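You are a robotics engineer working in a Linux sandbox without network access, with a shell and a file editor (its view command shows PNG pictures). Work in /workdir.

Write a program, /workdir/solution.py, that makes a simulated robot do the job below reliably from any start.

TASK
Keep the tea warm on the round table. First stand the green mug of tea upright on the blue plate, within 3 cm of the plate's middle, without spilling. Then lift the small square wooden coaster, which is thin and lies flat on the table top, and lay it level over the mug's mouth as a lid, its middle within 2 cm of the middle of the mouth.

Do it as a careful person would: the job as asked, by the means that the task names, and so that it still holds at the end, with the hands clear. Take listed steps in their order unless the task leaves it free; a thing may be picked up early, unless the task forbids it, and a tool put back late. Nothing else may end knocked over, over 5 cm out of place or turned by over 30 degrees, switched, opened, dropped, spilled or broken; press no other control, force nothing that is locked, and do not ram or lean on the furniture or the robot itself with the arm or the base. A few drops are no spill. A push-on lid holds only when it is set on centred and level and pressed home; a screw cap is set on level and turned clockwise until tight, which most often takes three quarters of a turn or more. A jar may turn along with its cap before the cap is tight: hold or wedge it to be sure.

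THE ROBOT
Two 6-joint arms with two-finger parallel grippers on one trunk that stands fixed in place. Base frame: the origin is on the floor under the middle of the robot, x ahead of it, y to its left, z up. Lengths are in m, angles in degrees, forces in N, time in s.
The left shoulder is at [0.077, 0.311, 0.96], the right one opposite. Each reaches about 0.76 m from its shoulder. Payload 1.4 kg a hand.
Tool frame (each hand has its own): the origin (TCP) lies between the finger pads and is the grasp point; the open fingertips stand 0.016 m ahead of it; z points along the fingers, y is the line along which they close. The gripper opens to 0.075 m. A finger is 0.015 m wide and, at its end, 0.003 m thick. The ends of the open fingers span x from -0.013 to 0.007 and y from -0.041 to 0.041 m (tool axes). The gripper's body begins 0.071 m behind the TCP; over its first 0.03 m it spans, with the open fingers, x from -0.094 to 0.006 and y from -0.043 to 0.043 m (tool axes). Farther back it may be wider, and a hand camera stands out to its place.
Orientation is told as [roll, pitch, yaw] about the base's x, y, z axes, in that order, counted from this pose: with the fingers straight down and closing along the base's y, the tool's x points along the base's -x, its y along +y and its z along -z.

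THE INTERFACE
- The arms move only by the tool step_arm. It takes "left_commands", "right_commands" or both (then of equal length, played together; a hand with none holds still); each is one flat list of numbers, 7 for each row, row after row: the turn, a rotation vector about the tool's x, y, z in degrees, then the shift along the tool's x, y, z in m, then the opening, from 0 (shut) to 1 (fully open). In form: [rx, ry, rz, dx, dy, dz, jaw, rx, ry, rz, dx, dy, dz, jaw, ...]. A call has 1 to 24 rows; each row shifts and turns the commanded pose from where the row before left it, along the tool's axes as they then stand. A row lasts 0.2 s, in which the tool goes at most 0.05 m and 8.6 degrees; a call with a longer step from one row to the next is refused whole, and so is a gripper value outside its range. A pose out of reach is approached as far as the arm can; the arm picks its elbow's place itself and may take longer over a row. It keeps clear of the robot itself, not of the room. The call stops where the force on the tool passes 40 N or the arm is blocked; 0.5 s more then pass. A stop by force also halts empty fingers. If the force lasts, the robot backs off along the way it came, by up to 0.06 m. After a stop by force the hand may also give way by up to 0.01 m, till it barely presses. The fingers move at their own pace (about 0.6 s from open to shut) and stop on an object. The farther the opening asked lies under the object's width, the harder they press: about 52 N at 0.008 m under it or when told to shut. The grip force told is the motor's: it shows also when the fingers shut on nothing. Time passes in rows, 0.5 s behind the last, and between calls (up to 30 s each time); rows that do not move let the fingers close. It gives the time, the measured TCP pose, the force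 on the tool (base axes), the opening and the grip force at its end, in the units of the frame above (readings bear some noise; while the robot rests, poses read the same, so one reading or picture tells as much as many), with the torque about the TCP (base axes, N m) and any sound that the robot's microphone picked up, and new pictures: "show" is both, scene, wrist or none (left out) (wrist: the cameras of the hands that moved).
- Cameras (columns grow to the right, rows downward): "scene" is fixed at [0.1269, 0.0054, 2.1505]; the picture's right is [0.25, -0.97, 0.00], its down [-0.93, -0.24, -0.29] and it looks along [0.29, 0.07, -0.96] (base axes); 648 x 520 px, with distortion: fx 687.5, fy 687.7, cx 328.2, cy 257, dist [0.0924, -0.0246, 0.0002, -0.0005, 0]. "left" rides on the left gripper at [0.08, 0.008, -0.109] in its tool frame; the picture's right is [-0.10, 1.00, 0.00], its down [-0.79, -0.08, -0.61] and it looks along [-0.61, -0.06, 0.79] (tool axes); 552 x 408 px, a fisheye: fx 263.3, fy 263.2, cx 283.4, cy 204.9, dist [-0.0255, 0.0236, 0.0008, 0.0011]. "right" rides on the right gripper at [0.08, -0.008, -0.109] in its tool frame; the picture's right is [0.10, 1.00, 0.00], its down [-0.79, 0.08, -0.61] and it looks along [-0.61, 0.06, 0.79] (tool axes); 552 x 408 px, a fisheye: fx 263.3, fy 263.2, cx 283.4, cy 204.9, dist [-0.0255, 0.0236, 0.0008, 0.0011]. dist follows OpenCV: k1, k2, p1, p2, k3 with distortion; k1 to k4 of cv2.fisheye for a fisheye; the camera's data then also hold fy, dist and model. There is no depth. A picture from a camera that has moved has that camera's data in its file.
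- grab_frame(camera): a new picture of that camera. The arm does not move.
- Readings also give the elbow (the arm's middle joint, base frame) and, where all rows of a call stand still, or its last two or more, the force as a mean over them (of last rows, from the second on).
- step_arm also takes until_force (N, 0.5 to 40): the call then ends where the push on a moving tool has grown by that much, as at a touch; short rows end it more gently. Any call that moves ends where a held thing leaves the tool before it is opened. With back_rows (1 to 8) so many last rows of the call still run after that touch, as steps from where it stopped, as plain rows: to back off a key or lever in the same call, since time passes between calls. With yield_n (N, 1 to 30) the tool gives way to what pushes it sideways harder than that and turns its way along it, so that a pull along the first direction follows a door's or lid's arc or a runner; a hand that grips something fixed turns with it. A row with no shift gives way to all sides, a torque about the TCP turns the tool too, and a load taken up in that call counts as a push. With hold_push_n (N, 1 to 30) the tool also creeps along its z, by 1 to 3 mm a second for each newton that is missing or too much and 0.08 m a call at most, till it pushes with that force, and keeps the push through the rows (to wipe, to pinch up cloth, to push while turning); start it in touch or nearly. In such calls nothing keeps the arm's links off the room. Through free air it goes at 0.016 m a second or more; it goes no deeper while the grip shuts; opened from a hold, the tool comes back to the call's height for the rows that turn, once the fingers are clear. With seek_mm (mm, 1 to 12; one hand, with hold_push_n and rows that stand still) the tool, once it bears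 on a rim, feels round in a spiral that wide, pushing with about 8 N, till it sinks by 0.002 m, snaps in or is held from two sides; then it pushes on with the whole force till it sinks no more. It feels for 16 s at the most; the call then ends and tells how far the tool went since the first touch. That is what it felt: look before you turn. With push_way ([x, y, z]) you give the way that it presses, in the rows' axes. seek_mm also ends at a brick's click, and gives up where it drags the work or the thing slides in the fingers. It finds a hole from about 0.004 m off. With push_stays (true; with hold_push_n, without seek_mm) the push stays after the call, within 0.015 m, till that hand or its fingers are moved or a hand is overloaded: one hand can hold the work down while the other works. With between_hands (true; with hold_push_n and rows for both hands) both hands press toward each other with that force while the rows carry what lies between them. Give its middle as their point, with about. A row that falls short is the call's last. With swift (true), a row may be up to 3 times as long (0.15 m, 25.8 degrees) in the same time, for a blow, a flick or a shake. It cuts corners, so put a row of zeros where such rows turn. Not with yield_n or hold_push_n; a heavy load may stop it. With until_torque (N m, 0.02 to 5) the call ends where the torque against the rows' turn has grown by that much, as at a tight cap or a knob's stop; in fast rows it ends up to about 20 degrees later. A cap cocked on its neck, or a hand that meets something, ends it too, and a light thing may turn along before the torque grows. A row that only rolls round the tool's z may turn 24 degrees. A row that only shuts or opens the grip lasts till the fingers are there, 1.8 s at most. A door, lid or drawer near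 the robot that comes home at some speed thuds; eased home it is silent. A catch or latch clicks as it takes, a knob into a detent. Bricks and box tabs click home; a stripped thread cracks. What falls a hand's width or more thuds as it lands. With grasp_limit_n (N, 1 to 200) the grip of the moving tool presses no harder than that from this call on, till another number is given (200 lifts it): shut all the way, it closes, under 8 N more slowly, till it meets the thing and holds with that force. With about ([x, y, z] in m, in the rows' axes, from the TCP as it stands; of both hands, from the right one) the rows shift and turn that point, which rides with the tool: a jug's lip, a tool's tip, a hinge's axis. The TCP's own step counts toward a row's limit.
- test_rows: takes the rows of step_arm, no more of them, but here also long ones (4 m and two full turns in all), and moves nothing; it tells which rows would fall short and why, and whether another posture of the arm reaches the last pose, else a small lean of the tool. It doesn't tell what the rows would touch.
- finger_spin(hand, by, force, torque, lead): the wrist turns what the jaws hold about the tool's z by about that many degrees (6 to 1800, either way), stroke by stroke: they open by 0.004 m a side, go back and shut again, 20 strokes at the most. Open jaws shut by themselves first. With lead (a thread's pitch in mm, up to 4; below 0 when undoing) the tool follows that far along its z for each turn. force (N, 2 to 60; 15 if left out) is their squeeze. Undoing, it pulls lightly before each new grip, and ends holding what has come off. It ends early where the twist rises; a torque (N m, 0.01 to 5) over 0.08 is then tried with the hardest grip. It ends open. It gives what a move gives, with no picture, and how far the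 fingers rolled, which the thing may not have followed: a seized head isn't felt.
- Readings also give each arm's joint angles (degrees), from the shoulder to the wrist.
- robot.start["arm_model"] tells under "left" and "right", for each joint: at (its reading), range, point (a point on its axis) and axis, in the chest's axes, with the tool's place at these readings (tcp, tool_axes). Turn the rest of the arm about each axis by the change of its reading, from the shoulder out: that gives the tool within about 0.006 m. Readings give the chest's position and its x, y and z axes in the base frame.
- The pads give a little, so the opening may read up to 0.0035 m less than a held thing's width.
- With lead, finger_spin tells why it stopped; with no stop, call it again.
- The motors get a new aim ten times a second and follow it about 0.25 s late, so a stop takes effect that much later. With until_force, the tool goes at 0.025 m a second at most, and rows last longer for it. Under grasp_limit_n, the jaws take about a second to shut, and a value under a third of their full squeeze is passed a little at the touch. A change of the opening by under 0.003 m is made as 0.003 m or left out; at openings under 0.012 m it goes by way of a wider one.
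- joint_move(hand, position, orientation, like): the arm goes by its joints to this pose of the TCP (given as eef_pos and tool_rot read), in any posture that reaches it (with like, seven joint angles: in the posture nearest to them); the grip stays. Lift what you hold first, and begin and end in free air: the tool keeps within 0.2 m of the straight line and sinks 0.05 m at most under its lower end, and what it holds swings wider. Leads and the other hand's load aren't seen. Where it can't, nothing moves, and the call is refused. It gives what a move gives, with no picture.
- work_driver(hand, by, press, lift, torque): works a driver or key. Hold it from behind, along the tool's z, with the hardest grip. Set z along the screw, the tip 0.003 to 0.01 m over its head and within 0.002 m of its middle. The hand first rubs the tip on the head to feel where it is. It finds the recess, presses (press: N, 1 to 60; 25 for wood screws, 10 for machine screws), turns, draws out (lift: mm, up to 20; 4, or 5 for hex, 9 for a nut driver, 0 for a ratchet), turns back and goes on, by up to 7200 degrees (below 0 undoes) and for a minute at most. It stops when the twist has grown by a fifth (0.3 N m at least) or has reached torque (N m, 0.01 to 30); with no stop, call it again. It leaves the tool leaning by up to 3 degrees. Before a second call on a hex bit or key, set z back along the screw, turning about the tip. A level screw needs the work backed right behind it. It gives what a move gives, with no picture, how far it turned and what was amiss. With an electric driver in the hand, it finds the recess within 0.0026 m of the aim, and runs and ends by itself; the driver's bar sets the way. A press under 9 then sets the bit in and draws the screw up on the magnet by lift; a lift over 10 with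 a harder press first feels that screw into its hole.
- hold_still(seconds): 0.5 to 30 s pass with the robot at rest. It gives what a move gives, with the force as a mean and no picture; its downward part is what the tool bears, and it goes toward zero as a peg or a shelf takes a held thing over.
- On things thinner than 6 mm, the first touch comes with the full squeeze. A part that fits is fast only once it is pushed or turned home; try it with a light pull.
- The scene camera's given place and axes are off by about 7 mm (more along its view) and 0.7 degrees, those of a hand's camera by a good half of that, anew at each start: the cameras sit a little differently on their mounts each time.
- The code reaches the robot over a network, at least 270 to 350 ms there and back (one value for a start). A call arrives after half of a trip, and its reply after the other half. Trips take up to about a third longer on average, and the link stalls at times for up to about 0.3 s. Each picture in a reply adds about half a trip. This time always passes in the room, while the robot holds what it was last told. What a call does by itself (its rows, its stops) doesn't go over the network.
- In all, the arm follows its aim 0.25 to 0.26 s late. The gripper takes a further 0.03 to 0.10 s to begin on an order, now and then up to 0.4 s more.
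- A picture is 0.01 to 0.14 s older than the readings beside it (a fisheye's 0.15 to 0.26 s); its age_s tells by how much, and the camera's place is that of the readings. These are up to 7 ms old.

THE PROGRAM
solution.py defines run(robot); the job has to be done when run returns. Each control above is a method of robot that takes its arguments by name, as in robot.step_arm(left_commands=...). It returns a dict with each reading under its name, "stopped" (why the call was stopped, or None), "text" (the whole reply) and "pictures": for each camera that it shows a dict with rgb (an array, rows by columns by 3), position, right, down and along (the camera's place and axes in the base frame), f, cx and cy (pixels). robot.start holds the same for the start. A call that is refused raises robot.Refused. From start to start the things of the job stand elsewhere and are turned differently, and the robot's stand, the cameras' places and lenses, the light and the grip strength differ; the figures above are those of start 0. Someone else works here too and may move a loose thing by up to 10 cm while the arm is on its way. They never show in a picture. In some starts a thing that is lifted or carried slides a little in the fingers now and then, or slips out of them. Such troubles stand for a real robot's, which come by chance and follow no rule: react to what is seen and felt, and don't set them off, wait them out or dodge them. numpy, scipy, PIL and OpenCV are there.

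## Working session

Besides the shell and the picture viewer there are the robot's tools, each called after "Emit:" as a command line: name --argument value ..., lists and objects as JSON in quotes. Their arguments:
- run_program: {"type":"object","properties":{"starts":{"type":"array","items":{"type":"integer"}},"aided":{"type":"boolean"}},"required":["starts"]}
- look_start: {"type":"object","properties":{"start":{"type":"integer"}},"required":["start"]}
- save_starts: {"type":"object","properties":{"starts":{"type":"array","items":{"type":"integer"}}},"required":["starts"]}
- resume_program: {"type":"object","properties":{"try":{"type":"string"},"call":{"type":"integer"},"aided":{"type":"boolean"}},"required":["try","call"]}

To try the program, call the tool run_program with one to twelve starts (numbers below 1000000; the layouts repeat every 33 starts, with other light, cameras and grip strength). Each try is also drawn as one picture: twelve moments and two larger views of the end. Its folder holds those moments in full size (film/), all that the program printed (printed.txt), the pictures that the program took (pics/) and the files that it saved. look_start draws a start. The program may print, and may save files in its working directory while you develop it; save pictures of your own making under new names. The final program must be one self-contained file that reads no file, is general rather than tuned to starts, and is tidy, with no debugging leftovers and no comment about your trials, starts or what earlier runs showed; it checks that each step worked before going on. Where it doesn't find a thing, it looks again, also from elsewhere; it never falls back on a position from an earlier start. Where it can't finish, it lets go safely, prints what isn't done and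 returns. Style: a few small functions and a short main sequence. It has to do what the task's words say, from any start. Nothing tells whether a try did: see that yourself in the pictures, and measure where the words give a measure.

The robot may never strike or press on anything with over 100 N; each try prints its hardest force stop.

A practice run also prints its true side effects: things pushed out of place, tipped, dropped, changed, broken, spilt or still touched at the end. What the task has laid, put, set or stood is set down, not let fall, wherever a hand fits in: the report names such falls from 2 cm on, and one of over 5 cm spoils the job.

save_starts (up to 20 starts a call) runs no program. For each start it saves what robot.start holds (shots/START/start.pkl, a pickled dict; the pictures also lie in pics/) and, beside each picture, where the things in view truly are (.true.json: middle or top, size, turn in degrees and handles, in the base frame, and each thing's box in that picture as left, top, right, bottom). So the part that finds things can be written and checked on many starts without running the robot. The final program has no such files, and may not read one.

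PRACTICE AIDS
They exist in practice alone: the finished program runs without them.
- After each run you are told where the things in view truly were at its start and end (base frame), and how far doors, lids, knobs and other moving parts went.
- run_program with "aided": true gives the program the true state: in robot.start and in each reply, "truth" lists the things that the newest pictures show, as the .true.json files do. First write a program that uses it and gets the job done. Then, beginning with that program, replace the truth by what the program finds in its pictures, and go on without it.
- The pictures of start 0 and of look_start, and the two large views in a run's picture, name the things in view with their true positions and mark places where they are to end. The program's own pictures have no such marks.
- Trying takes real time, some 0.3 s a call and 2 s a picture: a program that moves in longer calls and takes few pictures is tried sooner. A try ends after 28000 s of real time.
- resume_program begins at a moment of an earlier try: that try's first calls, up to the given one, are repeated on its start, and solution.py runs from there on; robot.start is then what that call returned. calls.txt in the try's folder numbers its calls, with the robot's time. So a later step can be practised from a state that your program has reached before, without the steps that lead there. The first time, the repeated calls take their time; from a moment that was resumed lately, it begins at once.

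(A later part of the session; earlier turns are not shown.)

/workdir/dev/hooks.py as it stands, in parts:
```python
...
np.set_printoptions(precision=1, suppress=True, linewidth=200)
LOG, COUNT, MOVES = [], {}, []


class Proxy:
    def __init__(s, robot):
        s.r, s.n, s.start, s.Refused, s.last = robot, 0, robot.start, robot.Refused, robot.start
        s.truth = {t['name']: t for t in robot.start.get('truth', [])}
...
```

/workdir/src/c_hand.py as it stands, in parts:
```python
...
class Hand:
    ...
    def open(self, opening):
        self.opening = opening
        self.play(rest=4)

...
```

```bash
cd /workdir; cat >> dev/hooks.py <<'E'
E
python3 - <<'E'
s=open('/workdir/dev/hooks.py').read()
if '_print' not in s:
    s=s.replace("LOG, COUNT, MOVES = [], {}, []\n","""LOG, COUNT, MOVES = [], {}, []
_print = print
def print(*a):
    with open('dev.txt', 'a') as f: _print(*a, file=f)
    if str(a[0]).startswith(('Setback', 'Done', 'Not done')): _print(*a)
""")
open('/workdir/dev/hooks.py','w').write(s)
E
for k in 18 11 17; do echo == $k; grep -v "^ *[0-9]* t" runs/017_start$k/printed.txt | cut -c1-210 | grep -v "^TRUTH" | head -32; done
```

```text
== 18
   CAL left [ 2  0 -5] [0. 0. 0.] {'fingers': (np.float64(81.29354451610334), np.float64(86.42561236444887))}
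   CAL right [ 1 -1 -1] [-0.1  0.   0.1] {'fingers': (np.float64(82.39412106790623), np.float64(87.62436359237736))}
SURVEY {'table': ([978, -5, 780], 0), 'plate': ([507, -29, 780], 0), 'mug': ([578, 234, 780], -90), 'coaster': ([577, -243, 780], 66)} inset 123 t274/324 p88/88 m32/34 c46/56
   look 009_left mug err [14 16 -1] [ 0.9 -0.5  0.8] chg [14 16 -1] miss [13 16  0] [ 1.2 -0.6  0.6] t126/206 p34/34 m91/116 c11/11|t125/206 p34/34 m86/115 c11/11  
   look 011_left mug err [14 17  0] [ 1.1 -0.3  0.8] chg [0 1 1] miss [-1  2  0] [ 0.2  0.3 -0. ] t141/177 p31/31 m103/143 c8/8|t141/177 p31/31 m104/143 c8/8  
   look 013_left mug err [14 17  0] [ 1.  -0.2  0.8] chg [0 0 0] miss [-1  1  0] [ 0.1  0.4 -0. ] t146/165 p29/29 m69/109 c6/6|t146/165 p29/29 m68/109 c6/6  
   look 018_left table err [11 16 -2] [ 1.2 -0.2  1.4] chg [-4 -2 -3] miss [ -6   0 -12] [0.6 1.3 0.6] t151/182 p32/32 c8/7|t151/181 p32/32 c8/7|m76/96|m76/97 held [570 233 812] tilt [-0.1  0.3] grip [ 51 -37  
Setback: the mug has left the fingers
SURVEY {'table': ([978, -5, 780], 0), 'plate': ([507, -29, 780], 0), 'mug': ([596, 282, 780], -81), 'coaster': ([577, -243, 780], 66)} inset 123 c8/59 p88/88 m33/34 c47/56
   look 026_left mug err [15 17 -2] [ 1.  -0.4  0.9] chg [4 1 1] miss [2 1 2] [-0.1 -0.3 -0.6] t114/196 p26/26 m93/116 c0/0|t114/196 p26/26 m96/116 c0/0  
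   look 028_left mug err [14 17  0] [ 1.  -0.2  0.8] chg [-1  1  2] miss [-2  2  1] [ 0.2  0.5 -0.3] t121/152 p14/14 m110/143 c0/0|t121/152 p14/14 m109/143 c0/0  
   look 030_left mug err [15 17  0] [ 1.  -0.1  0.8] chg [0 0 0] miss [-1  0 -2] [-0.2  0.4 -0.1] t118/142 p6/6 m66/107 c0/0|t118/142 p6/6 m68/107 c0/0  
   look 035_left table err [ 9 12 -4] [ 1.2 -0.2  1.8] chg [-5 -6 -4] miss [ -8  -4 -10] [0.2 0.8 1. ] t124/156 p13/12 c0/0|t125/157 p13/13 c0/0|m77/96|m77/96 held [588 275 814] tilt [-1.1  1.3] grip [ 51 -38  
   look 037_left table err [ 9 10 -3] [ 1.1 -0.3  1.7] chg [-1 -2  1] miss [-1 -1  4] [ 0.  -0.   0.1] t122/161 p12/11 c0/0|t122/161 p12/11 c0/0|m77/96|m77/96 held [595 281 824] tilt [-0.2 -0. ] grip [ 50 -38  
   look 039_left plate err [12 20  0] [ 1.5 -0.6  0.4] chg [ 4 10  4] miss [ 3 10  4] [ 0.5 -0.3 -1.5] t79/137 p52/57 c12/22|t79/136 p52/57 c12/22|m69/96|m70/96 held [509 -17 820] tilt [-0.7 -0.5] grip [ 51 -37
   look 041_left plate err [12 20  0] [ 1.5 -0.7  0.4] chg [0 0 0] miss [-1  0 -1] [ 0.3  0.1 -0.1] t79/131 p52/58 c14/21|t79/132 p52/58 c14/21|m70/96|m69/96 held [506 -28 815] tilt [ 0.1 -0.4] grip [ 51 -37  5
   look 043_left plate err [12 18  0] [ 1.5 -0.7  0.1] chg [-1 -2  0] miss [-3 -1 -2] [ 0.   0.3 -0.4] t75/118 p55/56 c12/20|t75/118 p55/56 c12/20|m74/96|m74/96 held [504 -29 796] tilt [0.2 0.2] grip [ 51 -37  
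   look 046_left plate err [12 18  1] [ 1.3 -0.8  0.1] chg [1 0 1] miss [ 2 -2  4] [-0.4 -0.5 -0. ] t72/115 p56/57 c12/21|t71/114 p56/56 c12/21|m74/96|m73/96 held [507 -32 790] tilt [-0.2  0.7] grip [ 51 -37  5
SURVEY {'table': ([978, -5, 780], 0), 'plate': ([507, -29, 780], 0), 'mug': ([508, -35, 786], -108), 'coaster': ([577, -243, 780], 66)} inset 123 c7/49 p88/88 m27/34 c46/56
   look 053_right coaster err [12 20  6] [ 1.8 -2.3 -0.9] chg [12 20  6] miss [11 17  6] [ 1.6 -1.9 -0.7] t59/211 p40/42 m21/53 c25/66|t130/194 p41/43 m35/53 c50/61  
   look 055_right coaster err [12 20  6] [ 1.8 -2.3 -0.9] chg [0 0 0] miss [-2 -2 -4] [-0.3  0.6 -0. ] t155/178 p35/36 m26/31 c0/76|t156/178 p35/36 m26/31 c0/76  
Setback: the right hand doesn't see the coaster where it was
SURVEY {'table': ([978, -5, 780], 0), 'plate': ([507, -29, 780], 0), 'mug': ([508, -35, 786], -108), 'coaster': ([655, -303, 780], 65)} inset 150 c7/51 p88/88 m27/34 c44/59
   look 062_right coaster err [10 17  7] [ 2.2 -2.6 -1.1] chg [-2 -3  1] miss [-3 -7  1] [ 0.1 -0.4 -0. ] t96/139 p0/0 m0/0 c65/73|t96/139 p0/0 m0/0 c65/73  
   look 064_right coaster err [10 17  7] [ 2.4 -2.8 -1.4] chg [0 0 0] miss [-1 -5 -1] [-0.   0.2 -0.3] t88/118 p0/0 m0/0 c60/79|t87/118 p0/0 m0/0 c60/79  
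   look 068_right table err [14 15  8] [ 1.9 -2.5 -0.1] chg [ 4 -2  1] miss [10 -5  0] [-0.5 -0.8  1.3] t90/130 p4/4 m0/0 c58/72|t97/131 p4/4 m0/0 c58/72  inset 117.3
   look 070_right table err [14 15  9] [ 1.8 -2.6  0. ] chg [0 0 0] miss [ 5 -3  0] [-0.4 -1.2  0.1] t89/139 p25/28 m9/22 c50/72|t88/139 p25/28 m9/22 c50/72  inset 74.7
   look 072_right table err [13 13  9] [ 2.  -2.7  0.6] chg [-1 -2  0] miss [ 4 -5  1] [-0.2 -1.1  0.6] t89/149 p26/32 m16/44 c58/71|t89/148 p25/33 m16/44 c58/71  inset 36.0
   look 074_right table err [13 11  9] [ 2.  -2.7  0.7] chg [ 1 -2  0] miss [ 6 -7  1] [-0.6 -0.9 -0.2] t89/147 p25/33 m26/48 c57/71|t89/147 p26/33 m26/48 c57/71  inset 29.3
   look 076_right table err [14 10  9] [ 2.  -2.7  0.8] chg [0 0 0] miss [ 4 -5  1] [-0.8 -0.7 -0.3] t77/148 p26/34 m30/51 c53/71|t76/148 p24/34 m30/51 c53/71  inset 26.3
SURVEY {'table': ([978, -5, 780], 0), 'plate': ([507, -29, 780], 0), 'mug': ([508, -35, 786], -108), 'coaster': ([479, -259, 780], 62)} inset 29 c7/51 p88/88 m27/34 c45/54
   look 082_right coaster err [ 8 15  0] [-0.1 -2.3 -1.1] chg [-5  4 -9] miss [ -8   3 -12] [-2.4  1.  -1.8] t63/112 p48/54 m56/76 c42/51|t60/112 p48/54 m56/76 c45/51  
== 11
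   CAL left [-2  1 -1] [ 0.  -0.1 -0. ] {'fingers': (np.float64(81.30257778185063), np.float64(87.53283669399414))}
   CAL right [2 1 3] [-0.  0. -0.] {'fingers': (np.float64(69.77968426567061), np.float64(82.63798981851284))}
SURVEY {'table': ([1007, -66, 780], 0), 'plate': ([553, -96, 780], 0), 'mug': ([658, 138, 780], -90), 'coaster': ([656, -310, 780], 76)} inset 162 t315/411 p78/78 m27/28 c45/46
   look 009_left mug err [ -4  12 -12] [ 0.8  2.8 -0.6] chg [ -4  12 -12] miss [-6 12 -9] [ 0.7  2.6 -1. ] t112/185 p37/37 m87/115 c25/27|t112/185 p37/37 m88/115 c25/27  
   look 011_left mug err [ -3  13 -14] [ 0.9  2.8 -0.7] chg [ 0  1 -1] miss [0 2 1] [ 0.2  0.1 -0.4] t107/131 p25/25 m68/120 c14/16|t107/131 p25/25 m68/120 c14/16  
   look 013_left mug err [ -2  14 -15] [ 0.8  2.8 -0.3] chg [ 1  1 -1] miss [ 0  2 -3] [ 0.  -0.1  0.5] t107/114 p21/21 m60/80 c4/13|t108/114 p21/21 m60/80 c4/13  
   look 018_left table err [ -6  14 -18] [ 0.9  3.1 -0.3] chg [-4  0 -3] miss [ -5   1 -13] [0.5 1.6 0.1] t120/137 p25/25 c10/16|t118/135 p26/26 c10/16|m64/73|m64/73 held [649 139 811] tilt [0.5 0.4] grip [ 62 
   look 020_left table err [ -7  13 -17] [ 1.   2.9 -0.1] chg [-1 -1  1] miss [-1  0 10] [-0.2 -1.3  0.4] t112/138 p23/23 c10/14|t112/137 p23/23 c9/13|m66/73|m66/73 held [659 138 830] tilt [-1.3  0.2] grip [ 62
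   look 022_left table err [ -8  11 -17] [0.9 2.8 0.3] chg [-1 -2  0] miss [-3 -2 -5] [0.3 0.4 0.3] t114/137 p24/24 c10/15|t116/136 p24/24 c10/14|m66/73|m67/73 held [655 137 815] tilt [ 0.4 -0.3] grip [ 62 -37 
   look 024_left plate err [ -3  20 -19] [2.3 2.5 0.1] chg [ 5 10 -1] miss [5 9 0] [ 1.5 -0.3 -0.3] t44/84 p44/49 c2/7|t44/83 p44/50 c1/8|m67/73|m67/72 held [556 -84 816] tilt [ 0.2 -2.5] grip [ 63 -36  48] 
   look 026_left plate err [ -2  21 -20] [ 2.5  2.6 -0.2] chg [ 1  1 -2] miss [ -1   1 -13] [ 1.1  0.8 -0.7] t36/79 p47/54 c1/8|t36/79 p47/54 c2/8|m61/68|m61/67 held [550 -92 802] tilt [ 1.3 -2.3] grip [ 63 -35
   look 028_left plate err [ -3  19 -20] [ 2.5  2.6 -0.1] chg [-1 -2  0] miss [-2 -1 -5] [0.4 0.4 0.2] t40/79 p45/53 c0/8|t40/80 p45/53 c0/8|m61/67|m61/67 held [550 -96 811] tilt [ 0.5 -0.6] grip [ 64 -36  48] 
   look 030_left plate err [ -4  18 -20] [ 2.5  2.4 -0.4] chg [ 0 -2  1] miss [-1 -3  3] [-0.1 -0.  -0.3] t32/78 p48/55 c1/6|t32/77 p49/56 c1/6|m61/68|m61/68 held [551 -99 801] tilt [-0.   0.3] grip [ 63 -36  4
   look 032_left plate err [ -4  17 -20] [ 2.4  2.5 -0.5] chg [0 0 0] miss [-1  0 -1] [ 0.1  0.1 -0.1] t31/79 p49/56 c1/8|t31/79 p49/56 c1/8|m59/67|m59/67 held [551 -96 797] tilt [ 0.1 -0.2] grip [ 63 -36  48] 
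   look 035_left plate err [ -2  17 -18] [ 2.4  2.4 -0.8] chg [2 0 2] miss [ 0 -1  4] [-0.1 -0.1 -0.4] t30/78 p49/53 c1/8|t30/77 p49/53 c2/8|m58/67|m58/67 held [552 -96 790] tilt [-0.  -0.1] grip [ 63 -35  48] 
SURVEY {'table': ([1007, -66, 780], 0), 'plate': ([552, -96, 780], 0), 'mug': ([554, -100, 786], -117), 'coaster': ([656, -310, 780], 75)} inset 162 c9/38 p78/78 m29/30 c45/46
   look 042_right coaster err [-9  6 10] [-2.1 -4.3  1.7] chg [-9  6 10] miss [-10   7  14] [-2.1 -4.4  2.1] t96/141 p34/35 m10/13 c49/63|t88/142 p34/35 m10/13 c54/63  
   look 044_right coaster err [-11   7  11] [-2.1 -4.2  2.2] chg [-2  1  0] miss [-2  2  0] [-0.2  0.2  0.6] t87/121 p25/25 m0/0 c55/82|t88/121 p25/25 m0/0 c55/82  
   look 048_right table err [-11   7  11] [-2.1 -4.2  2.2] chg [0 0 0] miss [ 5 -3 -1] [-0.  -1.1  0.1] t84/123 p27/30 m23/34 c23/71|t83/121 p27/30 m24/34 c23/71  inset 125.7
Setback: the right hand doesn't see the coaster where it was
SURVEY {'table': ([1007, -66, 780], 0), 'plate': ([552, -96, 780], 0), 'mug': ([554, -100, 786], -117), 'coaster': ([607, -299, 780], 75)} inset 126 c9/37 p78/78 m29/30 c45/47
   look 054_right coaster err [-8  7  7] [-1.6 -4.5  2.5] chg [ 3 -1 -4] miss [ 2 -1  2] [ 0.6 -0.6  0.8] t132/197 p41/42 m43/60 c38/70|t133/197 p41/42 m43/60 c38/70  
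   look 056_right coaster err [-8  6  8] [-1.6 -4.4  2.3] chg [ 0 -1  1] miss [-1 -2  2] [ 0.  -0.1  0. ] t117/167 p38/39 m23/34 c49/79|t116/167 p38/39 m23/34 c50/79  
   look 060_right table err [-8  6  8] [-1.6 -4.4  2.3] chg [0 0 0] miss [ 8 -2 -1] [-0.4 -1.4 -0.4] t92/149 p35/39 m40/53 c27/71|t91/150 p33/39 m40/53 c28/71  inset 91.9
Setback: the right hand doesn't see the coaster where it was
SURVEY {'table': ([1007, -66, 780], 0), 'plate': ([552, -96, 780], 0), 'mug': ([554, -100, 786], -117), 'coaster': ([562, -284, 780], 75)} inset 93 c8/37 p78/78 m28/30 c41/48
   look 067_right coaster err [-7  6  7] [-1.5 -4.6  2.4] chg [ 1  0 -1] miss [ 0 -1  2] [ 0.1 -0.1  0.4] t142/225 p48/50 m70/111 c34/72|t142/224 p48/49 m70/111 c38/72  
   look 069_right coaster err [-8  6  8] [-1.2 -4.6  2.4] chg [0 0 1] miss [-2 -2 -1] [ 0.2  0.2 -0. ] t114/166 p39/42 m33/61 c50/78|t114/166 p39/42 m33/61 c50/78  
   look 073_right table err [-8  4  9] [-1.4 -4.4  3.2] chg [ 0 -2  2] miss [ 5 -3  0] [-0.5 -0.7  1. ] t91/184 p53/54 m35/74 c38/72|t92/184 p53/55 m32/74 c39/72  inset 55.1
   look 075_right table err [-8  1 11] [-1.3 -4.4  3.7] chg [-1 -3  1] miss [ 6 -6  1] [-0.  -1.3  0.7] t88/184 p65/65 m35/63 c47/70|t92/183 p66/65 m35/63 c47/70  inset 34.2
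   look 077_right table err [-8  1 11] [-1.3 -4.4  3.6] chg [0 0 0] miss [ 6 -4  1] [-0.5 -1.1 -0.2] t86/187 p58/60 m33/61 c49/71|t84/187 p58/60 m34/61 c49/71  inset 29.8
   look 079_right table err [-8  1 11] [-1.3 -4.4  3.5] chg [0 0 0] miss [ 6 -2  1] [-0.3 -1.3 -0.3] t89/189 p57/57 m34/60 c48/70|t86/189 p57/57 m35/60 c48/70  inset 29.4
== 17
   CAL left [ 0  1 -1] [-0. -0.  0.] {'fingers': (np.float64(80.6398614828301), np.float64(87.66043429649096))}
   CAL right [ 0  3 -1] [-0.2  0.   0.1] {'fingers': (np.float64(82.1034326291388), np.float64(87.79186161413605))}
SURVEY {'table': ([1049, -78, 780], 0), 'plate': ([638, -73, 780], 0), 'mug': ([596, 152, 780], -90), 'coaster': ([653, -254, 780], 34)} inset 156 t248/290 p75/75 m25/28 c42/47
   look 009_left mug err [-13  -5   1] [ 1.9 -1.2 -0.1] chg [-13  -5   1] miss [-13  -5   0] [ 2.1 -0.9 -0.2] t112/141 p63/62 m66/92 c23/34|t109/142 p63/63 m65/92 c23/34  
   look 011_left mug err [-14  -6   0] [ 2.  -1.2  0.3] chg [-1 -2 -1] miss [ 0 -1 -1] [0.5 0.  0.6] t102/139 p43/43 m51/60 c11/23|t102/139 p43/43 m51/60 c11/23  
   look 013_left mug err [-14  -6   2] [ 2.  -1.1  0.4] chg [-1  0  2] miss [-4  0 -1] [0.1 0.3 0.2] t109/151 p47/50 m55/76 c0/25|t109/151 p47/50 m55/76 c0/25  
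   look 018_left table err [-17  -7  -1] [ 2.2 -0.7  0.5] chg [-2 -2 -3] miss [ -6  -1 -13] [0.6 1.8 0.3] t124/160 p47/49 c10/26|t124/158 p47/49 c10/26|m50/68|m52/68 held [587 149 807] tilt [2.7 0.3] grip [ 81 
   look 020_left table err [-17  -8  -1] [ 2.2 -0.8  0.6] chg [ 0 -1  0] miss [-3  1 -5] [0.3 0.9 0.2] t124/152 p47/50 c11/25|t124/152 p47/50 c11/25|m53/69|m57/69 held [593 153 816] tilt [-1.8 -0.6] grip [ 80 -
   look 022_left plate err [-15  -3  -3] [ 2.2 -1.4  0.2] chg [ 2  5 -1] miss [2 7 4] [-0.1 -0.9 -0.7] t38/81 p33/34 c18/44|t38/81 p33/34 c19/44|m53/69|m51/69 held [640 -67 818] tilt [ 1.9 -0.2] grip [ 81 -37  
   look 024_left plate err [-16  -2  -4] [ 2.3 -1.2  0.1] chg [ 0  1 -1] miss [ -2   2 -14] [0.9 1.3 0.1] t36/80 p41/47 c15/41|t36/79 p41/48 c15/41|m53/69|m51/69 held [634 -69 801] tilt [ 1.7 -1. ] grip [ 81 -3
   look 026_left plate err [-16  -2  -4] [ 2.4 -1.2  0.1] chg [0 0 0] miss [-1  1 -4] [0.3 0.6 0.1] t42/77 p37/37 c20/42|t42/77 p37/37 c20/42|m53/69|m53/69 held [637 -71 812] tilt [ 1.  -0.4] grip [ 82 -37  38]
   look 028_left plate err [-16  -2  -3] [ 2.3 -1.3  0.2] chg [0 0 1] miss [0 1 5] [-0.4 -0.4  0.1] t36/73 p40/41 c18/42|t37/73 p40/41 c18/42|m54/69|m54/69 held [638 -73 803] tilt [-0.4  0.7] grip [ 82 -37  38]
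   look 030_left plate err [-16  -2  -3] [ 2.2 -1.3  0.2] chg [0 0 0] miss [0 0 7] [-0.2 -0.4 -0. ] t36/72 p39/40 c17/41|t36/73 p39/40 c17/41|m53/69|m53/69 held [639 -74 805] tilt [-0.5 -0.1] grip [ 82 -36  38]
   look 032_left plate err [-17  -3  -3] [ 2.3 -1.3  0.2] chg [-1 -1  0] miss [ 0 -1  5] [-0.1 -0.5  0. ] t37/72 p40/41 c17/41|t36/72 p40/41 c17/41|m55/69|m57/69 held [639 -74 803] tilt [-0.7 -0.2] grip [ 82 -3
   look 034_left plate err [-18  -4  -3] [ 2.3 -1.3  0.1] chg [-1 -2  0] miss [ 0 -2  1] [-0.  -0.3 -0. ] t36/72 p42/46 c14/42|t36/73 p42/46 c13/43|m57/69|m58/69 held [638 -75 799] tilt [-0.  -0.3] grip [ 82 -3
   look 037_left plate err [-16  -4  -1] [ 2.1 -1.5 -0.5] chg [1 0 2] miss [1 0 2] [-0.  -0.  -0.6] t28/68 p45/50 c13/42|t29/69 p45/52 c13/42|m56/69|m56/69 held [639 -75 788] tilt [-0.2 -0.1] grip [ 82 -36  38]
SURVEY {'table': ([1049, -78, 780], 0), 'plate': ([638, -73, 780], 0), 'mug': ([642, -78, 786], -111), 'coaster': ([653, -254, 780], 34)} inset 156 c4/38 p75/75 m23/29 c41/47
   look 044_right coaster err [-16  -1   1] [ 0.2  0.1 -1.4] chg [-16  -1   1] miss [-17  -2   4] [ 0.3  0.1 -1.1] t121/144 p43/44 m76/109 c74/76|t123/144 p43/44 m77/109 c74/76  
   look 046_right coaster err [-17  -1   1] [ 0.4  0.2 -1.3] chg [-1  0  1] miss [-1  0  3] [ 0.3 -0.   0. ] t106/117 p33/40 m30/51 c75/83|t106/117 p33/40 m30/52 c75/83  
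   look 050_right table err [-17  -1   1] [ 0.4  0.2 -1.3] chg [0 0 0] miss [ 5  4 -1] [ 0.5 -1.2  0.1] t104/133 p37/38 m50/76 c29/73|t105/134 p37/38 m49/76 c28/73  inset 102.7
Setback: the right hand doesn't see the coaster where it was
SURVEY {'table': ([1049, -78, 780], 0), 'plate': ([638, -73, 780], 0), 'mug': ([642, -78, 786], -111), 'coaster': ([605, -272, 780], 33)} inset 104 c4/38 p75/75 m23/29 c41/48
   look 056_right coaster err [-15  -1   1] [ 0.   0.2 -1.4] chg [ 3  0 -1] miss [2 1 3] [-0.3 -0.3  0.3] t162/216 p57/58 m85/116 c64/71|t161/216 p57/58 m85/116 c64/70  
   look 058_right coaster err [-15  -1   1] [-0.2  0.2 -1.6] chg [-1  1  0] miss [-2  1  0] [-0.2  0.2 -0.2] t132/160 p43/51 m54/79 c60/77|t132/160 p43/51 m54/79 c61/77  
   look 062_right table err [-16  -3   2] [ 0.   0.3 -0.4] chg [-1 -3  1] miss [4 1 0] [ 0.6 -0.7  1.1] t104/165 p49/51 m34/71 c64/71|t104/164 p49/51 m34/71 c64/71  inset 51.3
   look 064_right table err [-15  -6   3] [ 0.1  0.3 -0.1] chg [ 1 -2  0] miss [6 0 1] [ 0.6 -1.4  0.6] t96/167 p54/54 m33/68 c66/71|t101/167 p54/54 m33/68 c65/71  inset 29.0
   look 066_right table err [-15  -6   3] [ 0.1  0.2 -0.6] chg [0 0 0] miss [4 1 0] [ 0.2 -1.1 -0.3] t93/160 p56/56 m32/68 c67/71|t93/161 p56/56 m33/68 c67/71  inset 21.6
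SURVEY {'table': ([1049, -78, 780], 0), 'plate': ([638, -73, 780], 0), 'mug': ([642, -78, 786], -111), 'coaster': ([528, -303, 780], 32)} inset 22 c7/41 p75/75 m23/29 c44/49
   look 072_right coaster err [-18  -1   3] [ 0.5  0.6 -1.6] chg [-3  5  1] miss [-2  4  2] [ 0.2  0.4 -1.5] t75/101 p34/40 m41/77 c67/71|t77/102 p34/39 m40/77 c67/71  
   look 074_right coaster err [-18   1   4] [ 0.4  0.7 -1.8] chg [-1  2  1] miss [ 2  2 -1] [-0.4 -0.  -0.6] t50/103 p30/35 m29/55 c45/45|t50/103 p31/35 m28/55 c45/45  
   look 082_right table err [-18 -10   5] [ 0.6  1.1 -0.7] chg [  1 -11   1] miss [  2 -12   1] [ 0.  -0.2  1.3] t52/74 p33/35 m32/65|t56/74 p33/36 m32/65|c45/51|c45/51 held [ 564 -280  843] tilt [ 7.8 10.3] gr
   look 085_right mug err [-15  -3  -1] [ 0.4 -0.6 -0.8] chg [ 3  8 -5] miss [ 2  8 -7] [-0.6 -1.5  0.1] t25/54 p69/70 m83/108|t24/55 p68/70 m85/108|c32/44|c32/44 held [631 -61 923] tilt [-1.5  0.6] grip [-39  
```

View /workdir/runs/017_start18/film.png

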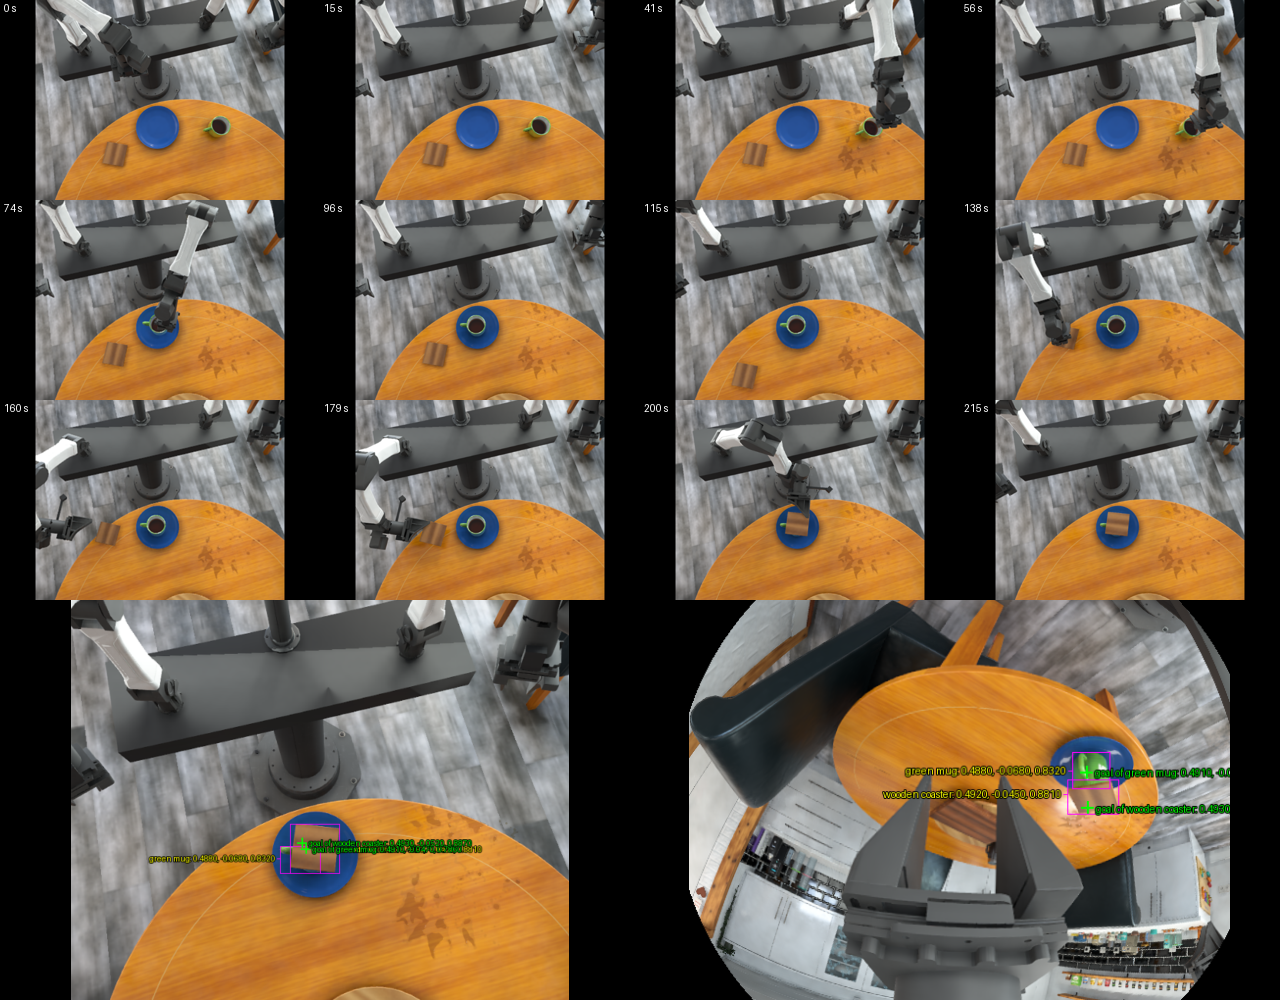

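```bash
cd /workdir; sed -n 1,32p runs/017_start18/printed.txt | cut -c1-330 | tail -22; sed -n 14,24p runs/017_start18/calls.txt | cut -c1-400; ls runs/017_start18 runs/017_start18/film
```

```text
 10 t22 l steer/move/drive [579 270 906] miss [-1  1 -1] F [-0.6, 0.1, 3.0] gap 0.0400 trim [0. 0. 0. 0. 0. 0.]  q [ -4.7  28.    2.9 108.6  -1.4   0.3]
   look 011_left mug err [14 17  0] [ 1.1 -0.3  0.8] chg [0 1 1] miss [-1  2  0] [ 0.2  0.3 -0. ] t141/177 p31/31 m103/143 c8/8|t141/177 p31/31 m104/143 c8/8  
 12 t26 l steer/move/drive [580 270 862] miss [-1  1  0] F [0.2, 0.4, 2.0] gap 0.0400 trim [-0.1  0.  -0.2  0.   0.  -0.1]  q [-4.8 31.7  8.2 99.6 -1.4  0.2]
   look 013_left mug err [14 17  0] [ 1.  -0.2  0.8] chg [0 0 0] miss [-1  1  0] [ 0.1  0.4 -0. ] t146/165 p29/29 m69/109 c6/6|t146/165 p29/29 m68/109 c6/6  
 14 t29 l take_mug/pinch/open [580 271 860] miss [-1  2 -2] F [0.7, 0.4, 1.1] gap 0.0081 trim [-0.1 -0.  -0.1 -0.3 -0.  -0.2]  q [-4.8 31.7  9.  98.5 -1.3  0.2]
 15 t30 l take_mug/pinch/relax [580 272 860] miss [0 1 0] F [1.5, 0.4, 0.0] gap 0.0081 trim [0. 0. 0. 0. 0. 0.]  q [-4.7 31.7  9.  98.6 -1.2  0.3]
 16 t32 l bear/move/drive [581 271 861] miss [1 0 1] F [-4.4, 0.3, -2.5] gap 0.0081 trim [0. 0. 0. 0. 0. 0.]  q [-4.8 31.7  8.9 98.4 -1.4  0.3]
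 17 t34 l steer/move/drive [578 271 894] miss [-3  2 -9] F [0.5, 0.8, -6.6] gap 0.0081 trim [0. 0. 0. 0. 0. 0.]  q [ -4.9  29.    4.3 107.1  -1.1   0.2]
   look 018_left table err [11 16 -2] [ 1.2 -0.2  1.4] chg [-4 -2 -3] miss [ -6   0 -12] [0.6 1.3 0.6] t151/182 p32/32 c8/7|t151/181 p32/32 c8/7|m76/96|m76/97 held [570 233 812] tilt [-0.1  0.3] grip [ 51 -37  59] 
 20 t38 l steer/move/drive [595 267 921] miss [0 0 0] F [-0.3, 0.4, -0.2] gap 0.0000 trim [0. 0. 0. 0. 0. 0.]  q [ -4.7  29.2  -1.4 109.   -2.    0.7]
Setback: the mug has left the fingers
 21 t39 l withdraw/let_go/relax [595 267 921] miss [0 0 0] F [2.1, 0.2, -0.1] gap 0.0000 trim [0. 0. 0. 0. 0. 0.]  q [ -4.7  29.2  -1.4 109.   -2.    0.7]
 22 t41 l let_go/move/drive [595 268 980] miss [ 0  1 -1] F [-1.7, 0.0, -2.0] gap 0.0000 trim [0. 0. 0. 0. 0. 0.]  q [ -4.6  27.6 -12.7 122.   -2.    0.6]
 23 t45 l withdraw/travel/drive [ 331  430 1031] miss [1 0 1] F [0.6, -1.0, 0.7] gap 0.0000 trim [0. 0. 0. 0. 0. 0.]  q [ 32.5  -8.7  11.9 157.1 -25.8  49. ]
SURVEY {'table': ([978, -5, 780], 0), 'plate': ([507, -29, 780], 0), 'mug': ([596, 282, 780], -81), 'coaster': ([577, -243, 780], 66)} inset 123 c8/59 p88/88 m33/34 c47/56
TRUTH {'green mug': ([0.582, 0.248, 0.826], -81.0, 0), 'waffle plate': ([0.491, -0.047, 0.786], 0.0, None), 'wooden coaster': ([0.562, -0.262, 0.783], 156.0, 0)}
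 25 t49 l take_mug/travel/drive [567 317 974] miss [-2  0  2] F [-3.7, -0.1, -1.3] gap 0.0400 trim [0. 0. 0. 0. 0. 0.]  q [  0.9  22.3  -4.7 121.5  -2.4   1.1]
   look 026_left mug err [15 17 -2] [ 1.  -0.4  0.9] chg [4 1 1] miss [2 1 2] [-0.1 -0.3 -0.6] t114/196 p26/26 m93/116 c0/0|t114/196 p26/26 m96/116 c0/0  
 27 t53 l steer/move/drive [594 318 906] miss [-1  1 -1] F [0.6, 1.5, 2.3] gap 0.0400 trim [0. 0. 0. 0. 0. 0.]  q [  0.7  30.5  -1.2 110.4  -1.8   0.9]
   look 028_left mug err [14 17  0] [ 1.  -0.2  0.8] chg [-1  1  2] miss [-2  2  1] [ 0.2  0.5 -0.3] t121/152 p14/14 m110/143 c0/0|t121/152 p14/14 m109/143 c0/0  
 29 t56 l steer/move/drive [594 317 863] miss [-1  0  1] F [2.1, 0.5, 1.2] gap 0.0400 trim [-0.1 -0.  -0.  -0.2  0.1 -0.2]  q [  0.5  34.1   4.  101.6  -1.8   0.3]
   look 030_left mug err [15 17  0] [ 1.  -0.1  0.8] chg [0 0 0] miss [-1  0 -2] [-0.2  0.4 -0.1] t118/142 p6/6 m66/107 c0/0|t118/142 p6/6 m68/107 c0/0  
14 29.2 s step_arm
15 30.2 s step_arm
16 31.7 s step_arm
17 34.0 s step_arm
18 35.3 s step_arm
19 37.1 s step_arm
20 38.2 s joint_move
21 39.3 s step_arm
22 41.4 s step_arm
23 44.7 s step_arm
24 45.0 s grab_frame
runs/017_start18:
calls.txt
film
film.png
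log.pkl
moves.pkl
pics
printed.txt
solution.py

runs/017_start18/film:
00_0s.png
01_15s.png
02_41s.png
03_56s.png
04_74s.png
05_96s.png
06_115s.png
07_138s.png
08_160s.png
09_179s.png
10_200s.png
11_215s.png
```

```bash
cd /workdir; for k in 29 31; do echo == $k; grep -v "^ *[0-9]* t" runs/017_start$k/printed.txt | cut -c1-190 | grep -v "^TRUTH" | grep -n "" | sed -n '14,44p'; done; cat dev/ov.py
```

```text
== 29
14:   look 032_left table err [ 13  17 -10] [0.5 2.4 3.8] chg [0 0 0] miss [0 1 5] [-0.2 -0.4 -0. ] t178/214 p30/32 c20/31|t178/214 p30/32 c20/31|m61/74|m62/74 held [573  53 798] tilt [ 0.2 -0.
15:   look 034_left table err [ 13  17 -11] [0.5 2.5 3.7] chg [0 0 0] miss [-1  0  0] [ 0.1  0.  -0.2] t175/211 p29/29 c18/31|t174/211 p29/29 c18/31|m60/74|m60/74 held [572  52 792] tilt [ 0.2 
16:   look 037_left table err [14 17 -9] [0.4 2.3 3.7] chg [1 0 2] miss [1 0 3] [-0.1 -0.2 -0. ] t170/206 p29/29 c23/32|t170/206 p29/29 c23/32|m52/74|m52/74 held [572  51 784] tilt [ 0.3 -0.6] 
17:SURVEY {'table': ([1077, -58, 780], 0), 'plate': ([660, -100, 780], 0), 'mug': ([574, 49, 780], -99), 'coaster': ([707, -329, 780], -1)} inset 131 c16/42 p87/87 m30/35 c40/50
18:   look 044_right mug err [ 20   1 -18] [-4.6  2.6  2.6] chg [ 20   1 -18] miss [ 18   2 -15] [-4.5  2.6  3.1] t41/145 p53/53 m27/112 c0/0|t103/136 p50/50 m90/116 c0/0  
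19:   look 046_right mug err [ 21   1 -18] [-4.7  2.6  2.5] chg [ 1 -1  0] miss [2 0 1] [-0.1 -0.4 -0.1] t85/103 p51/51 m65/117 c0/0|t85/103 p51/51 m65/117 c0/0  
20:   look 048_right mug err [ 21   0 -19] [-4.8  2.5  3.1] chg [ 0 -1  0] miss [-1 -1 -1] [-0.3  0.5  0.8] t52/64 p60/60 m63/83 c0/0|t52/63 p60/60 m63/82 c0/0  
21:   look 053_right table err [ 20  -2 -22] [-4.8  2.9  2.8] chg [ 0 -2 -3] miss [ -1  -3 -11] [-0.7  0.9 -0.5] t48/62 p56/55 c0/0|t48/61 p56/55 c0/0|m67/76|m67/76 held [572  47 811] tilt [ 0.
22:   look 055_right table err [ 20  -3 -20] [-4.7  2.8  2.6] chg [ 0 -1  1] miss [-1  0  2] [ 0.3 -0.1 -0.2] t49/61 p52/52 c0/0|t49/61 p52/52 c0/0|m66/78|m66/77 held [574  49 822] tilt [-0.1 -
23:   look 057_right plate err [ 18   5 -18] [-3.7  4.2  2.5] chg [-2  7  2] miss [-2  7  5] [ 0.9  1.1 -0.4] t103/117 p38/46 c33/43|t103/117 p38/46 c33/43|m56/77|m56/77 held [656 -91 822] tilt
24:   look 059_right plate err [ 17   6 -19] [-3.6  4.4  2.6] chg [-1  1 -1] miss [-2  1 -7] [-0.2  1.   0. ] t94/106 p40/44 c39/47|t94/107 p40/44 c39/47|m59/77|m58/76 held [657 -99 808] tilt [
25:   look 061_right plate err [ 17   6 -20] [-3.7  4.4  2.5] chg [0 0 0] miss [ 0  1 -4] [ 0.   0.3 -0.1] t95/108 p39/43 c35/43|t95/108 p39/43 c35/43|m55/77|m56/77 held [660 -99 812] tilt [0.3
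26:   look 063_right plate err [ 18   5 -18] [-3.7  4.2  2.5] chg [0 0 1] miss [0 0 3] [ 0.  -0.3  0.1] t83/97 p42/43 c38/47|t83/97 p42/43 c39/47|m59/76|m59/76 held [660 -99 801] tilt [-0.4 -0.
27:   look 066_right plate err [ 18   6 -16] [-3.6  4.1  2.5] chg [1 0 2] miss [0 0 2] [0.1 0.3 0.1] t71/88 p45/46 c36/48|t71/88 p45/46 c38/48|m58/76|m59/76 held [660 -99 788] tilt [-0.1 -0.2] 
28:SURVEY {'table': ([1077, -58, 780], 0), 'plate': ([660, -100, 780], 0), 'mug': ([661, -100, 786], -117), 'coaster': ([707, -329, 780], -1)} inset 131 c10/53 p87/87 m30/33 c37/50
29:   look 073_right coaster err [ 18  11 -14] [-1.5  4.7  2.4] chg [0 6 2] miss [-1  7  6] [1.9 0.6 0.1] t98/127 p36/37 m10/17 c49/55|t98/127 p36/37 m11/16 c49/55  
30:   look 075_right coaster err [ 18  11 -14] [-1.5  4.7  2.4] chg [0 0 0] miss [-1  1  1] [0.1 0.2 0. ] t103/116 p28/28 m0/0 c0/80|t103/117 p28/28 m0/0 c0/80  
31:Setback: the right hand doesn't see the coaster where it was
32:SURVEY {'table': ([1077, -58, 780], 0), 'plate': ([660, -100, 780], 0), 'mug': ([661, -100, 786], -117), 'coaster': ([748, -248, 780], -2)} inset 209 c8/53 p87/87 m30/33 c26/51
33:   look 081_right coaster err [ 19  10 -15] [-2.8  4.2  2.4] chg [ 1 -1  0] miss [ 0  1 -3] [-1.2 -0.1  0.1] t41/65 p47/49 m34/101 c47/73|t41/65 p47/49 m33/101 c48/73  
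34:   look 083_right coaster err [ 19  10 -15] [-2.8  4.2  2.4] chg [0 0 0] miss [0 1 0] [-0.2  0.1  0.1] t23/55 p45/44 m26/42 c18/83|t23/55 p45/44 m26/42 c19/83  
35:Setback: the right hand doesn't see the coaster where it was
36:SURVEY {'table': ([1077, -58, 780], 0), 'plate': ([660, -100, 780], 0), 'mug': ([661, -100, 786], -117), 'coaster': ([748, -248, 780], -2)} inset 210 c9/54 p87/87 m30/33 c25/51
37:   look 090_right coaster err [ 20   8 -16] [-2.6  4.2  2.3] chg [ 1 -2 -1] miss [-1 -1  4] [ 0.3 -0.2 -0. ] t51/75 p47/49 m50/113 c45/71|t51/75 p47/49 m51/113 c45/71  
38:   look 092_right coaster err [ 20   8 -16] [-2.6  4.2  2.3] chg [0 0 0] miss [-2  0 -1] [0.2 0.5 0. ] t22/57 p46/46 m27/41 c15/80|t22/57 p46/46 m27/41 c15/80  
39:Setback: the right hand doesn't see the coaster where it was
40:SURVEY {'table': ([1077, -58, 780], 0), 'plate': ([660, -100, 780], 0), 'mug': ([661, -100, 786], -117), 'coaster': ([748, -248, 780], -2)} inset 210 c8/53 p87/87 m30/33 c26/51
41:   look 098_right coaster err [ 19   8 -16] [-2.6  4.2  2.2] chg [-1  0  0] miss [0 1 1] [ 0.  -0.1  0. ] t46/70 p46/49 m38/111 c46/70|t46/70 p46/49 m39/110 c46/70  
42:   look 100_right coaster err [ 19   8 -16] [-2.6  4.2  2.2] chg [0 0 0] miss [0 1 0] [ 0.   0.2 -0.1] t25/55 p45/45 m26/42 c19/83|t25/55 p45/45 m26/42 c19/83  
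43:Setback: the right hand doesn't see the coaster where it was
44:SURVEY {'table': ([1077, -58, 780], 0), 'plate': ([660, -100, 780], 0), 'mug': ([661, -100, 786], -117), 'coaster': ([748, -248, 780], -2)} inset 210 c8/53 p87/87 m30/33 c26/51
== 31
14:   look 037_left table err [-4 -9 -8] [-1.4  1.9  3.3] chg [-1  5  1] miss [-3  5 -5] [ 1.3  1.3 -0.1] t214/240 p16/21 c30/39|t214/241 p16/21 c31/39|m65/73|m65/73 held [563  73 804] tilt [ 0
15:   look 039_left table err [-3 -7 -8] [-1.3  2.   3.3] chg [1 1 0] miss [2 2 3] [ 0.  -0.2 -0.3] t212/229 p21/32 c31/40|t212/229 p21/30 c31/40|m66/73|m66/73 held [568  69 813] tilt [ 0.1 -0.
16:   look 041_left table err [-3 -6 -7] [-1.4  2.   3.2] chg [0 2 1] miss [0 3 3] [-0.2 -0.3 -0. ] t184/213 p17/20 c27/40|t184/214 p17/20 c27/40|m65/73|m65/73 held [567  69 795] tilt [-0.7  0.
17:   look 044_left table err [-2 -6 -6] [-1.5  1.9  3.1] chg [1 0 1] miss [1 0 3] [-0.1 -0.2 -0.1] t172/194 p15/17 c28/40|t172/194 p15/17 c28/40|m70/97|m72/97 held [569  70 783] tilt [-1.5  0.
18:SURVEY {'table': ([1061, -33, 780], 0), 'plate': ([690, -57, 780], 0), 'mug': ([571, 70, 780], -102), 'coaster': ([663, -256, 780], 59)} inset 132 c1/40 p86/84 m35/37 c31/49
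19:   look 051_right mug err [  4 -10 -14] [-2.   1.9 -0.6] chg [  4 -10 -14] miss [  3 -11 -16] [-2.2  2.3 -0.5] t11/111 p0/32 m6/92 c0/0|t99/111 p39/38 m66/99 c0/0  
20:   look 053_right mug err [  5 -12 -14] [-2.1  2.  -0.7] chg [ 1 -2  0] miss [ 1 -4 -1] [-0.2  0.3 -0.3] t73/87 p30/32 m62/102 c0/0|t73/87 p30/32 m62/102 c0/0  
21:   look 055_right mug err [  4 -14 -15] [-2.2  2.   0. ] chg [ 0 -2 -1] miss [-2 -3 -3] [-0.3  0.3  0.4] t63/67 p37/38 m54/77 c0/0|t63/66 p38/38 m54/77 c0/0  
22:   look 057_right mug err [  6 -13 -15] [-2.1  2.1 -0.2] chg [1 0 0] miss [2 1 2] [ 0.3  0.2 -0.2] t61/66 p35/36 m47/64 c0/0|t62/66 p35/36 m49/64 c0/0  
23:   look 062_right table err [  3 -14 -17] [-2.2  2.6 -0.1] chg [-3  0 -2] miss [ -5  -3 -16] [-1.2  2.1 -0.2] t68/72 p36/36 c0/0|t68/72 p36/36 c0/0|m48/61|m48/61 held [566  65 801] tilt [2.4
24:   look 064_right table err [  3 -15 -17] [-2.3  2.7 -0.1] chg [ 0 -1  0] miss [ 0 -1 -7] [-0.5  0.8 -0. ] t66/74 p32/32 c0/0|t66/74 p32/32 c0/0|m51/60|m52/61 held [569  69 813] tilt [-0.1  
25:   look 066_right plate err [  0 -10 -15] [-1.2  3.  -0.2] chg [-3  5  2] miss [-5  3  8] [ 1.4  0.1 -0.2] t105/119 p29/29 c0/0|t106/119 p29/29 c0/0|m50/61|m49/61 held [684 -51 823] tilt [ 1
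26:   look 068_right plate err [ -1 -10 -15] [-1.1  3.1 -0.1] chg [0 0 0] miss [-2  1  2] [0.2 0.1 0.2] t98/115 p31/31 c0/0|t99/115 p31/31 c0/0|m48/61|m48/61 held [688 -55 818] tilt [-0.1 -0.7]
27:   look 070_right plate err [ -1 -11 -15] [-1.1  3.2 -0.1] chg [ 0 -1  0] miss [-1 -2 -3] [-0.2  0.4 -0.2] t90/108 p40/50 c0/0|t90/108 p40/49 c0/0|m47/60|m46/60 held [688 -59 795] tilt [1. 1
28:   look 072_right plate err [ -1 -10 -17] [-1.2  3.1 -0. ] chg [-1  1 -1] miss [-1  1 -6] [-0.3  0.3  0.3] t92/107 p42/52 c0/0|t92/108 p42/52 c0/0|m47/61|m47/61 held [689 -56 792] tilt [ 0. 
29:   look 074_right plate err [ -1  -9 -17] [-1.2  3.1  0.2] chg [0 1 0] miss [ 0  0 -1] [0.  0.  0.2] t95/109 p39/49 c0/0|t95/109 p39/49 c0/0|m48/61|m48/61 held [690 -56 797] tilt [-0.3 -0.4]
30:   look 077_right plate err [  0 -10 -13] [-1.2  2.8  0.1] chg [ 1 -1  3] miss [0 0 2] [-0.1  0.2  0.1] t86/104 p44/52 c0/0|t85/104 p44/52 c0/0|m47/62|m47/62 held [690 -56 788] tilt [ 0.1 -0
31:SURVEY {'table': ([1061, -33, 780], 0), 'plate': ([690, -56, 780], 0), 'mug': ([692, -55, 786], -102), 'coaster': ([663, -257, 780], 59)} inset 132 c2/49 p86/86 m33/33 c30/49
32:   look 084_right coaster err [-2 -8 -7] [-0.2  2.6 -0.3] chg [-2  2  7] miss [-4  1  8] [ 1.   0.  -0.5] t118/144 p50/51 m76/113 c56/67|t117/144 p50/51 m78/113 c57/67  
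33:   look 086_right coaster err [-2 -8 -7] [-0.2  2.6 -0.3] chg [0 0 0] miss [-3 -1 -1] [ 0.2  0.4 -0.3] t80/126 p39/40 m53/70 c0/79|t81/125 p39/40 m53/70 c0/79  
34:Setback: the right hand doesn't see the coaster where it was
35:SURVEY {'table': ([1061, -33, 780], 0), 'plate': ([690, -56, 780], 0), 'mug': ([692, -55, 786], -102), 'coaster': ([697, -347, 780], 58)} inset 108 c2/49 p86/86 m32/33 c33/47
36:   look 093_right coaster err [-2 -8 -8] [ 0.6  2.6 -0.4] chg [ 0  0 -1] miss [-2 -3  1] [ 0.6 -0.2  0.1] t81/117 p27/27 m0/0 c60/62|t81/117 p27/27 m0/0 c59/62  
37:   look 095_right coaster err [-1 -9 -8] [ 0.6  2.6 -0.3] chg [ 1 -1  0] miss [-2 -4 -3] [ 0.   0.6 -0.1] t76/114 p21/22 m0/0 c40/81|t76/114 p21/22 m0/0 c42/81  
38:   look 099_right table err [-1 -9 -8] [ 0.6  2.6 -0.3] chg [0 0 0] miss [-2  0 -2] [-0.2 -0.   0. ] t40/67 p0/0 m27/38 c3/69|t40/67 p0/0 m27/38 c3/66  inset 56.6
39:Setback: the right hand doesn't see the coaster where it was
40:SURVEY {'table': ([1061, -33, 780], 0), 'plate': ([690, -56, 780], 0), 'mug': ([692, -55, 786], -102), 'coaster': ([697, -347, 780], 58)} inset 108 c2/49 p86/86 m32/33 c33/47
41:   look 105_right coaster err [-1 -8 -9] [ 0.6  2.6 -0.3] chg [0 1 0] miss [-2 -3  1] [-0.3 -0.  -0. ] t88/121 p27/27 m0/0 c61/63|t88/121 p27/27 m0/0 c62/63  
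42:   look 107_right coaster err [-1 -7 -9] [ 0.5  2.6 -0.2] chg [0 1 0] miss [-3 -3 -2] [-0.3  0.5  0. ] t77/115 p22/22 m3/2 c41/81|t76/115 p22/22 m3/2 c41/81  
43:   look 111_right table err [-1 -7 -9] [ 0.5  2.6 -0.2] chg [0 0 0] miss [ 0  0 -2] [ 0.1  0.2 -0.3] t45/80 p0/0 m23/34 c2/69|t39/65 p0/0 m24/34 c0/60  inset 57.8
44:Setback: the right hand doesn't see the coaster where it was
import sys; sys.path.insert(0,'/workdir/dev')
from lib import *
n=sys.argv[1]; L=logs(n); ims=[]; labs=[]
for want in sys.argv[2:]:
    fs=[f for f in L if int(f['lens']['file'][:3])==int(want)]
    if not fs: print('no',want); continue
    groups={}
    for f in fs: groups.setdefault(tuple(f['doubts']),[]).append(f)
    im=None
    for g in groups.values():
        f=max(g,key=lambda f:sum(np.sqrt(p) for p,_ in f['sup'].values())); v=mkview(n,f)
        im=draw(v,poses_of(f['out']),im)
    ims.append(im if 'scene' in f['lens']['file'] else im[::-1,::-1].copy()); labs.append(f['lens']['file'])
sheet(ims,'/workdir/dev/a.png',int(os.environ.get('C',3)),float(os.environ.get('S',0.62)),labs)
```

```bash
cd /workdir; C=2 S=0.6 python3 dev/ov.py 17_29 81 83; cp dev/a.png dev/b1.png; C=2 S=0.6 python3 dev/ov.py 17_31 95 99; cp dev/a.png dev/b2.png;  C=2 S=0.6 python3 dev/ov.py 17_11 48 60; cp dev/a.png dev/b3.png; python3 -c "
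import cv2,numpy as np
cv2.imwrite('dev/a.png',np.vstack([cv2.imread('dev/b%d.png'%i) for i in (1,2,3)]))"
```

```text
(no output)
```

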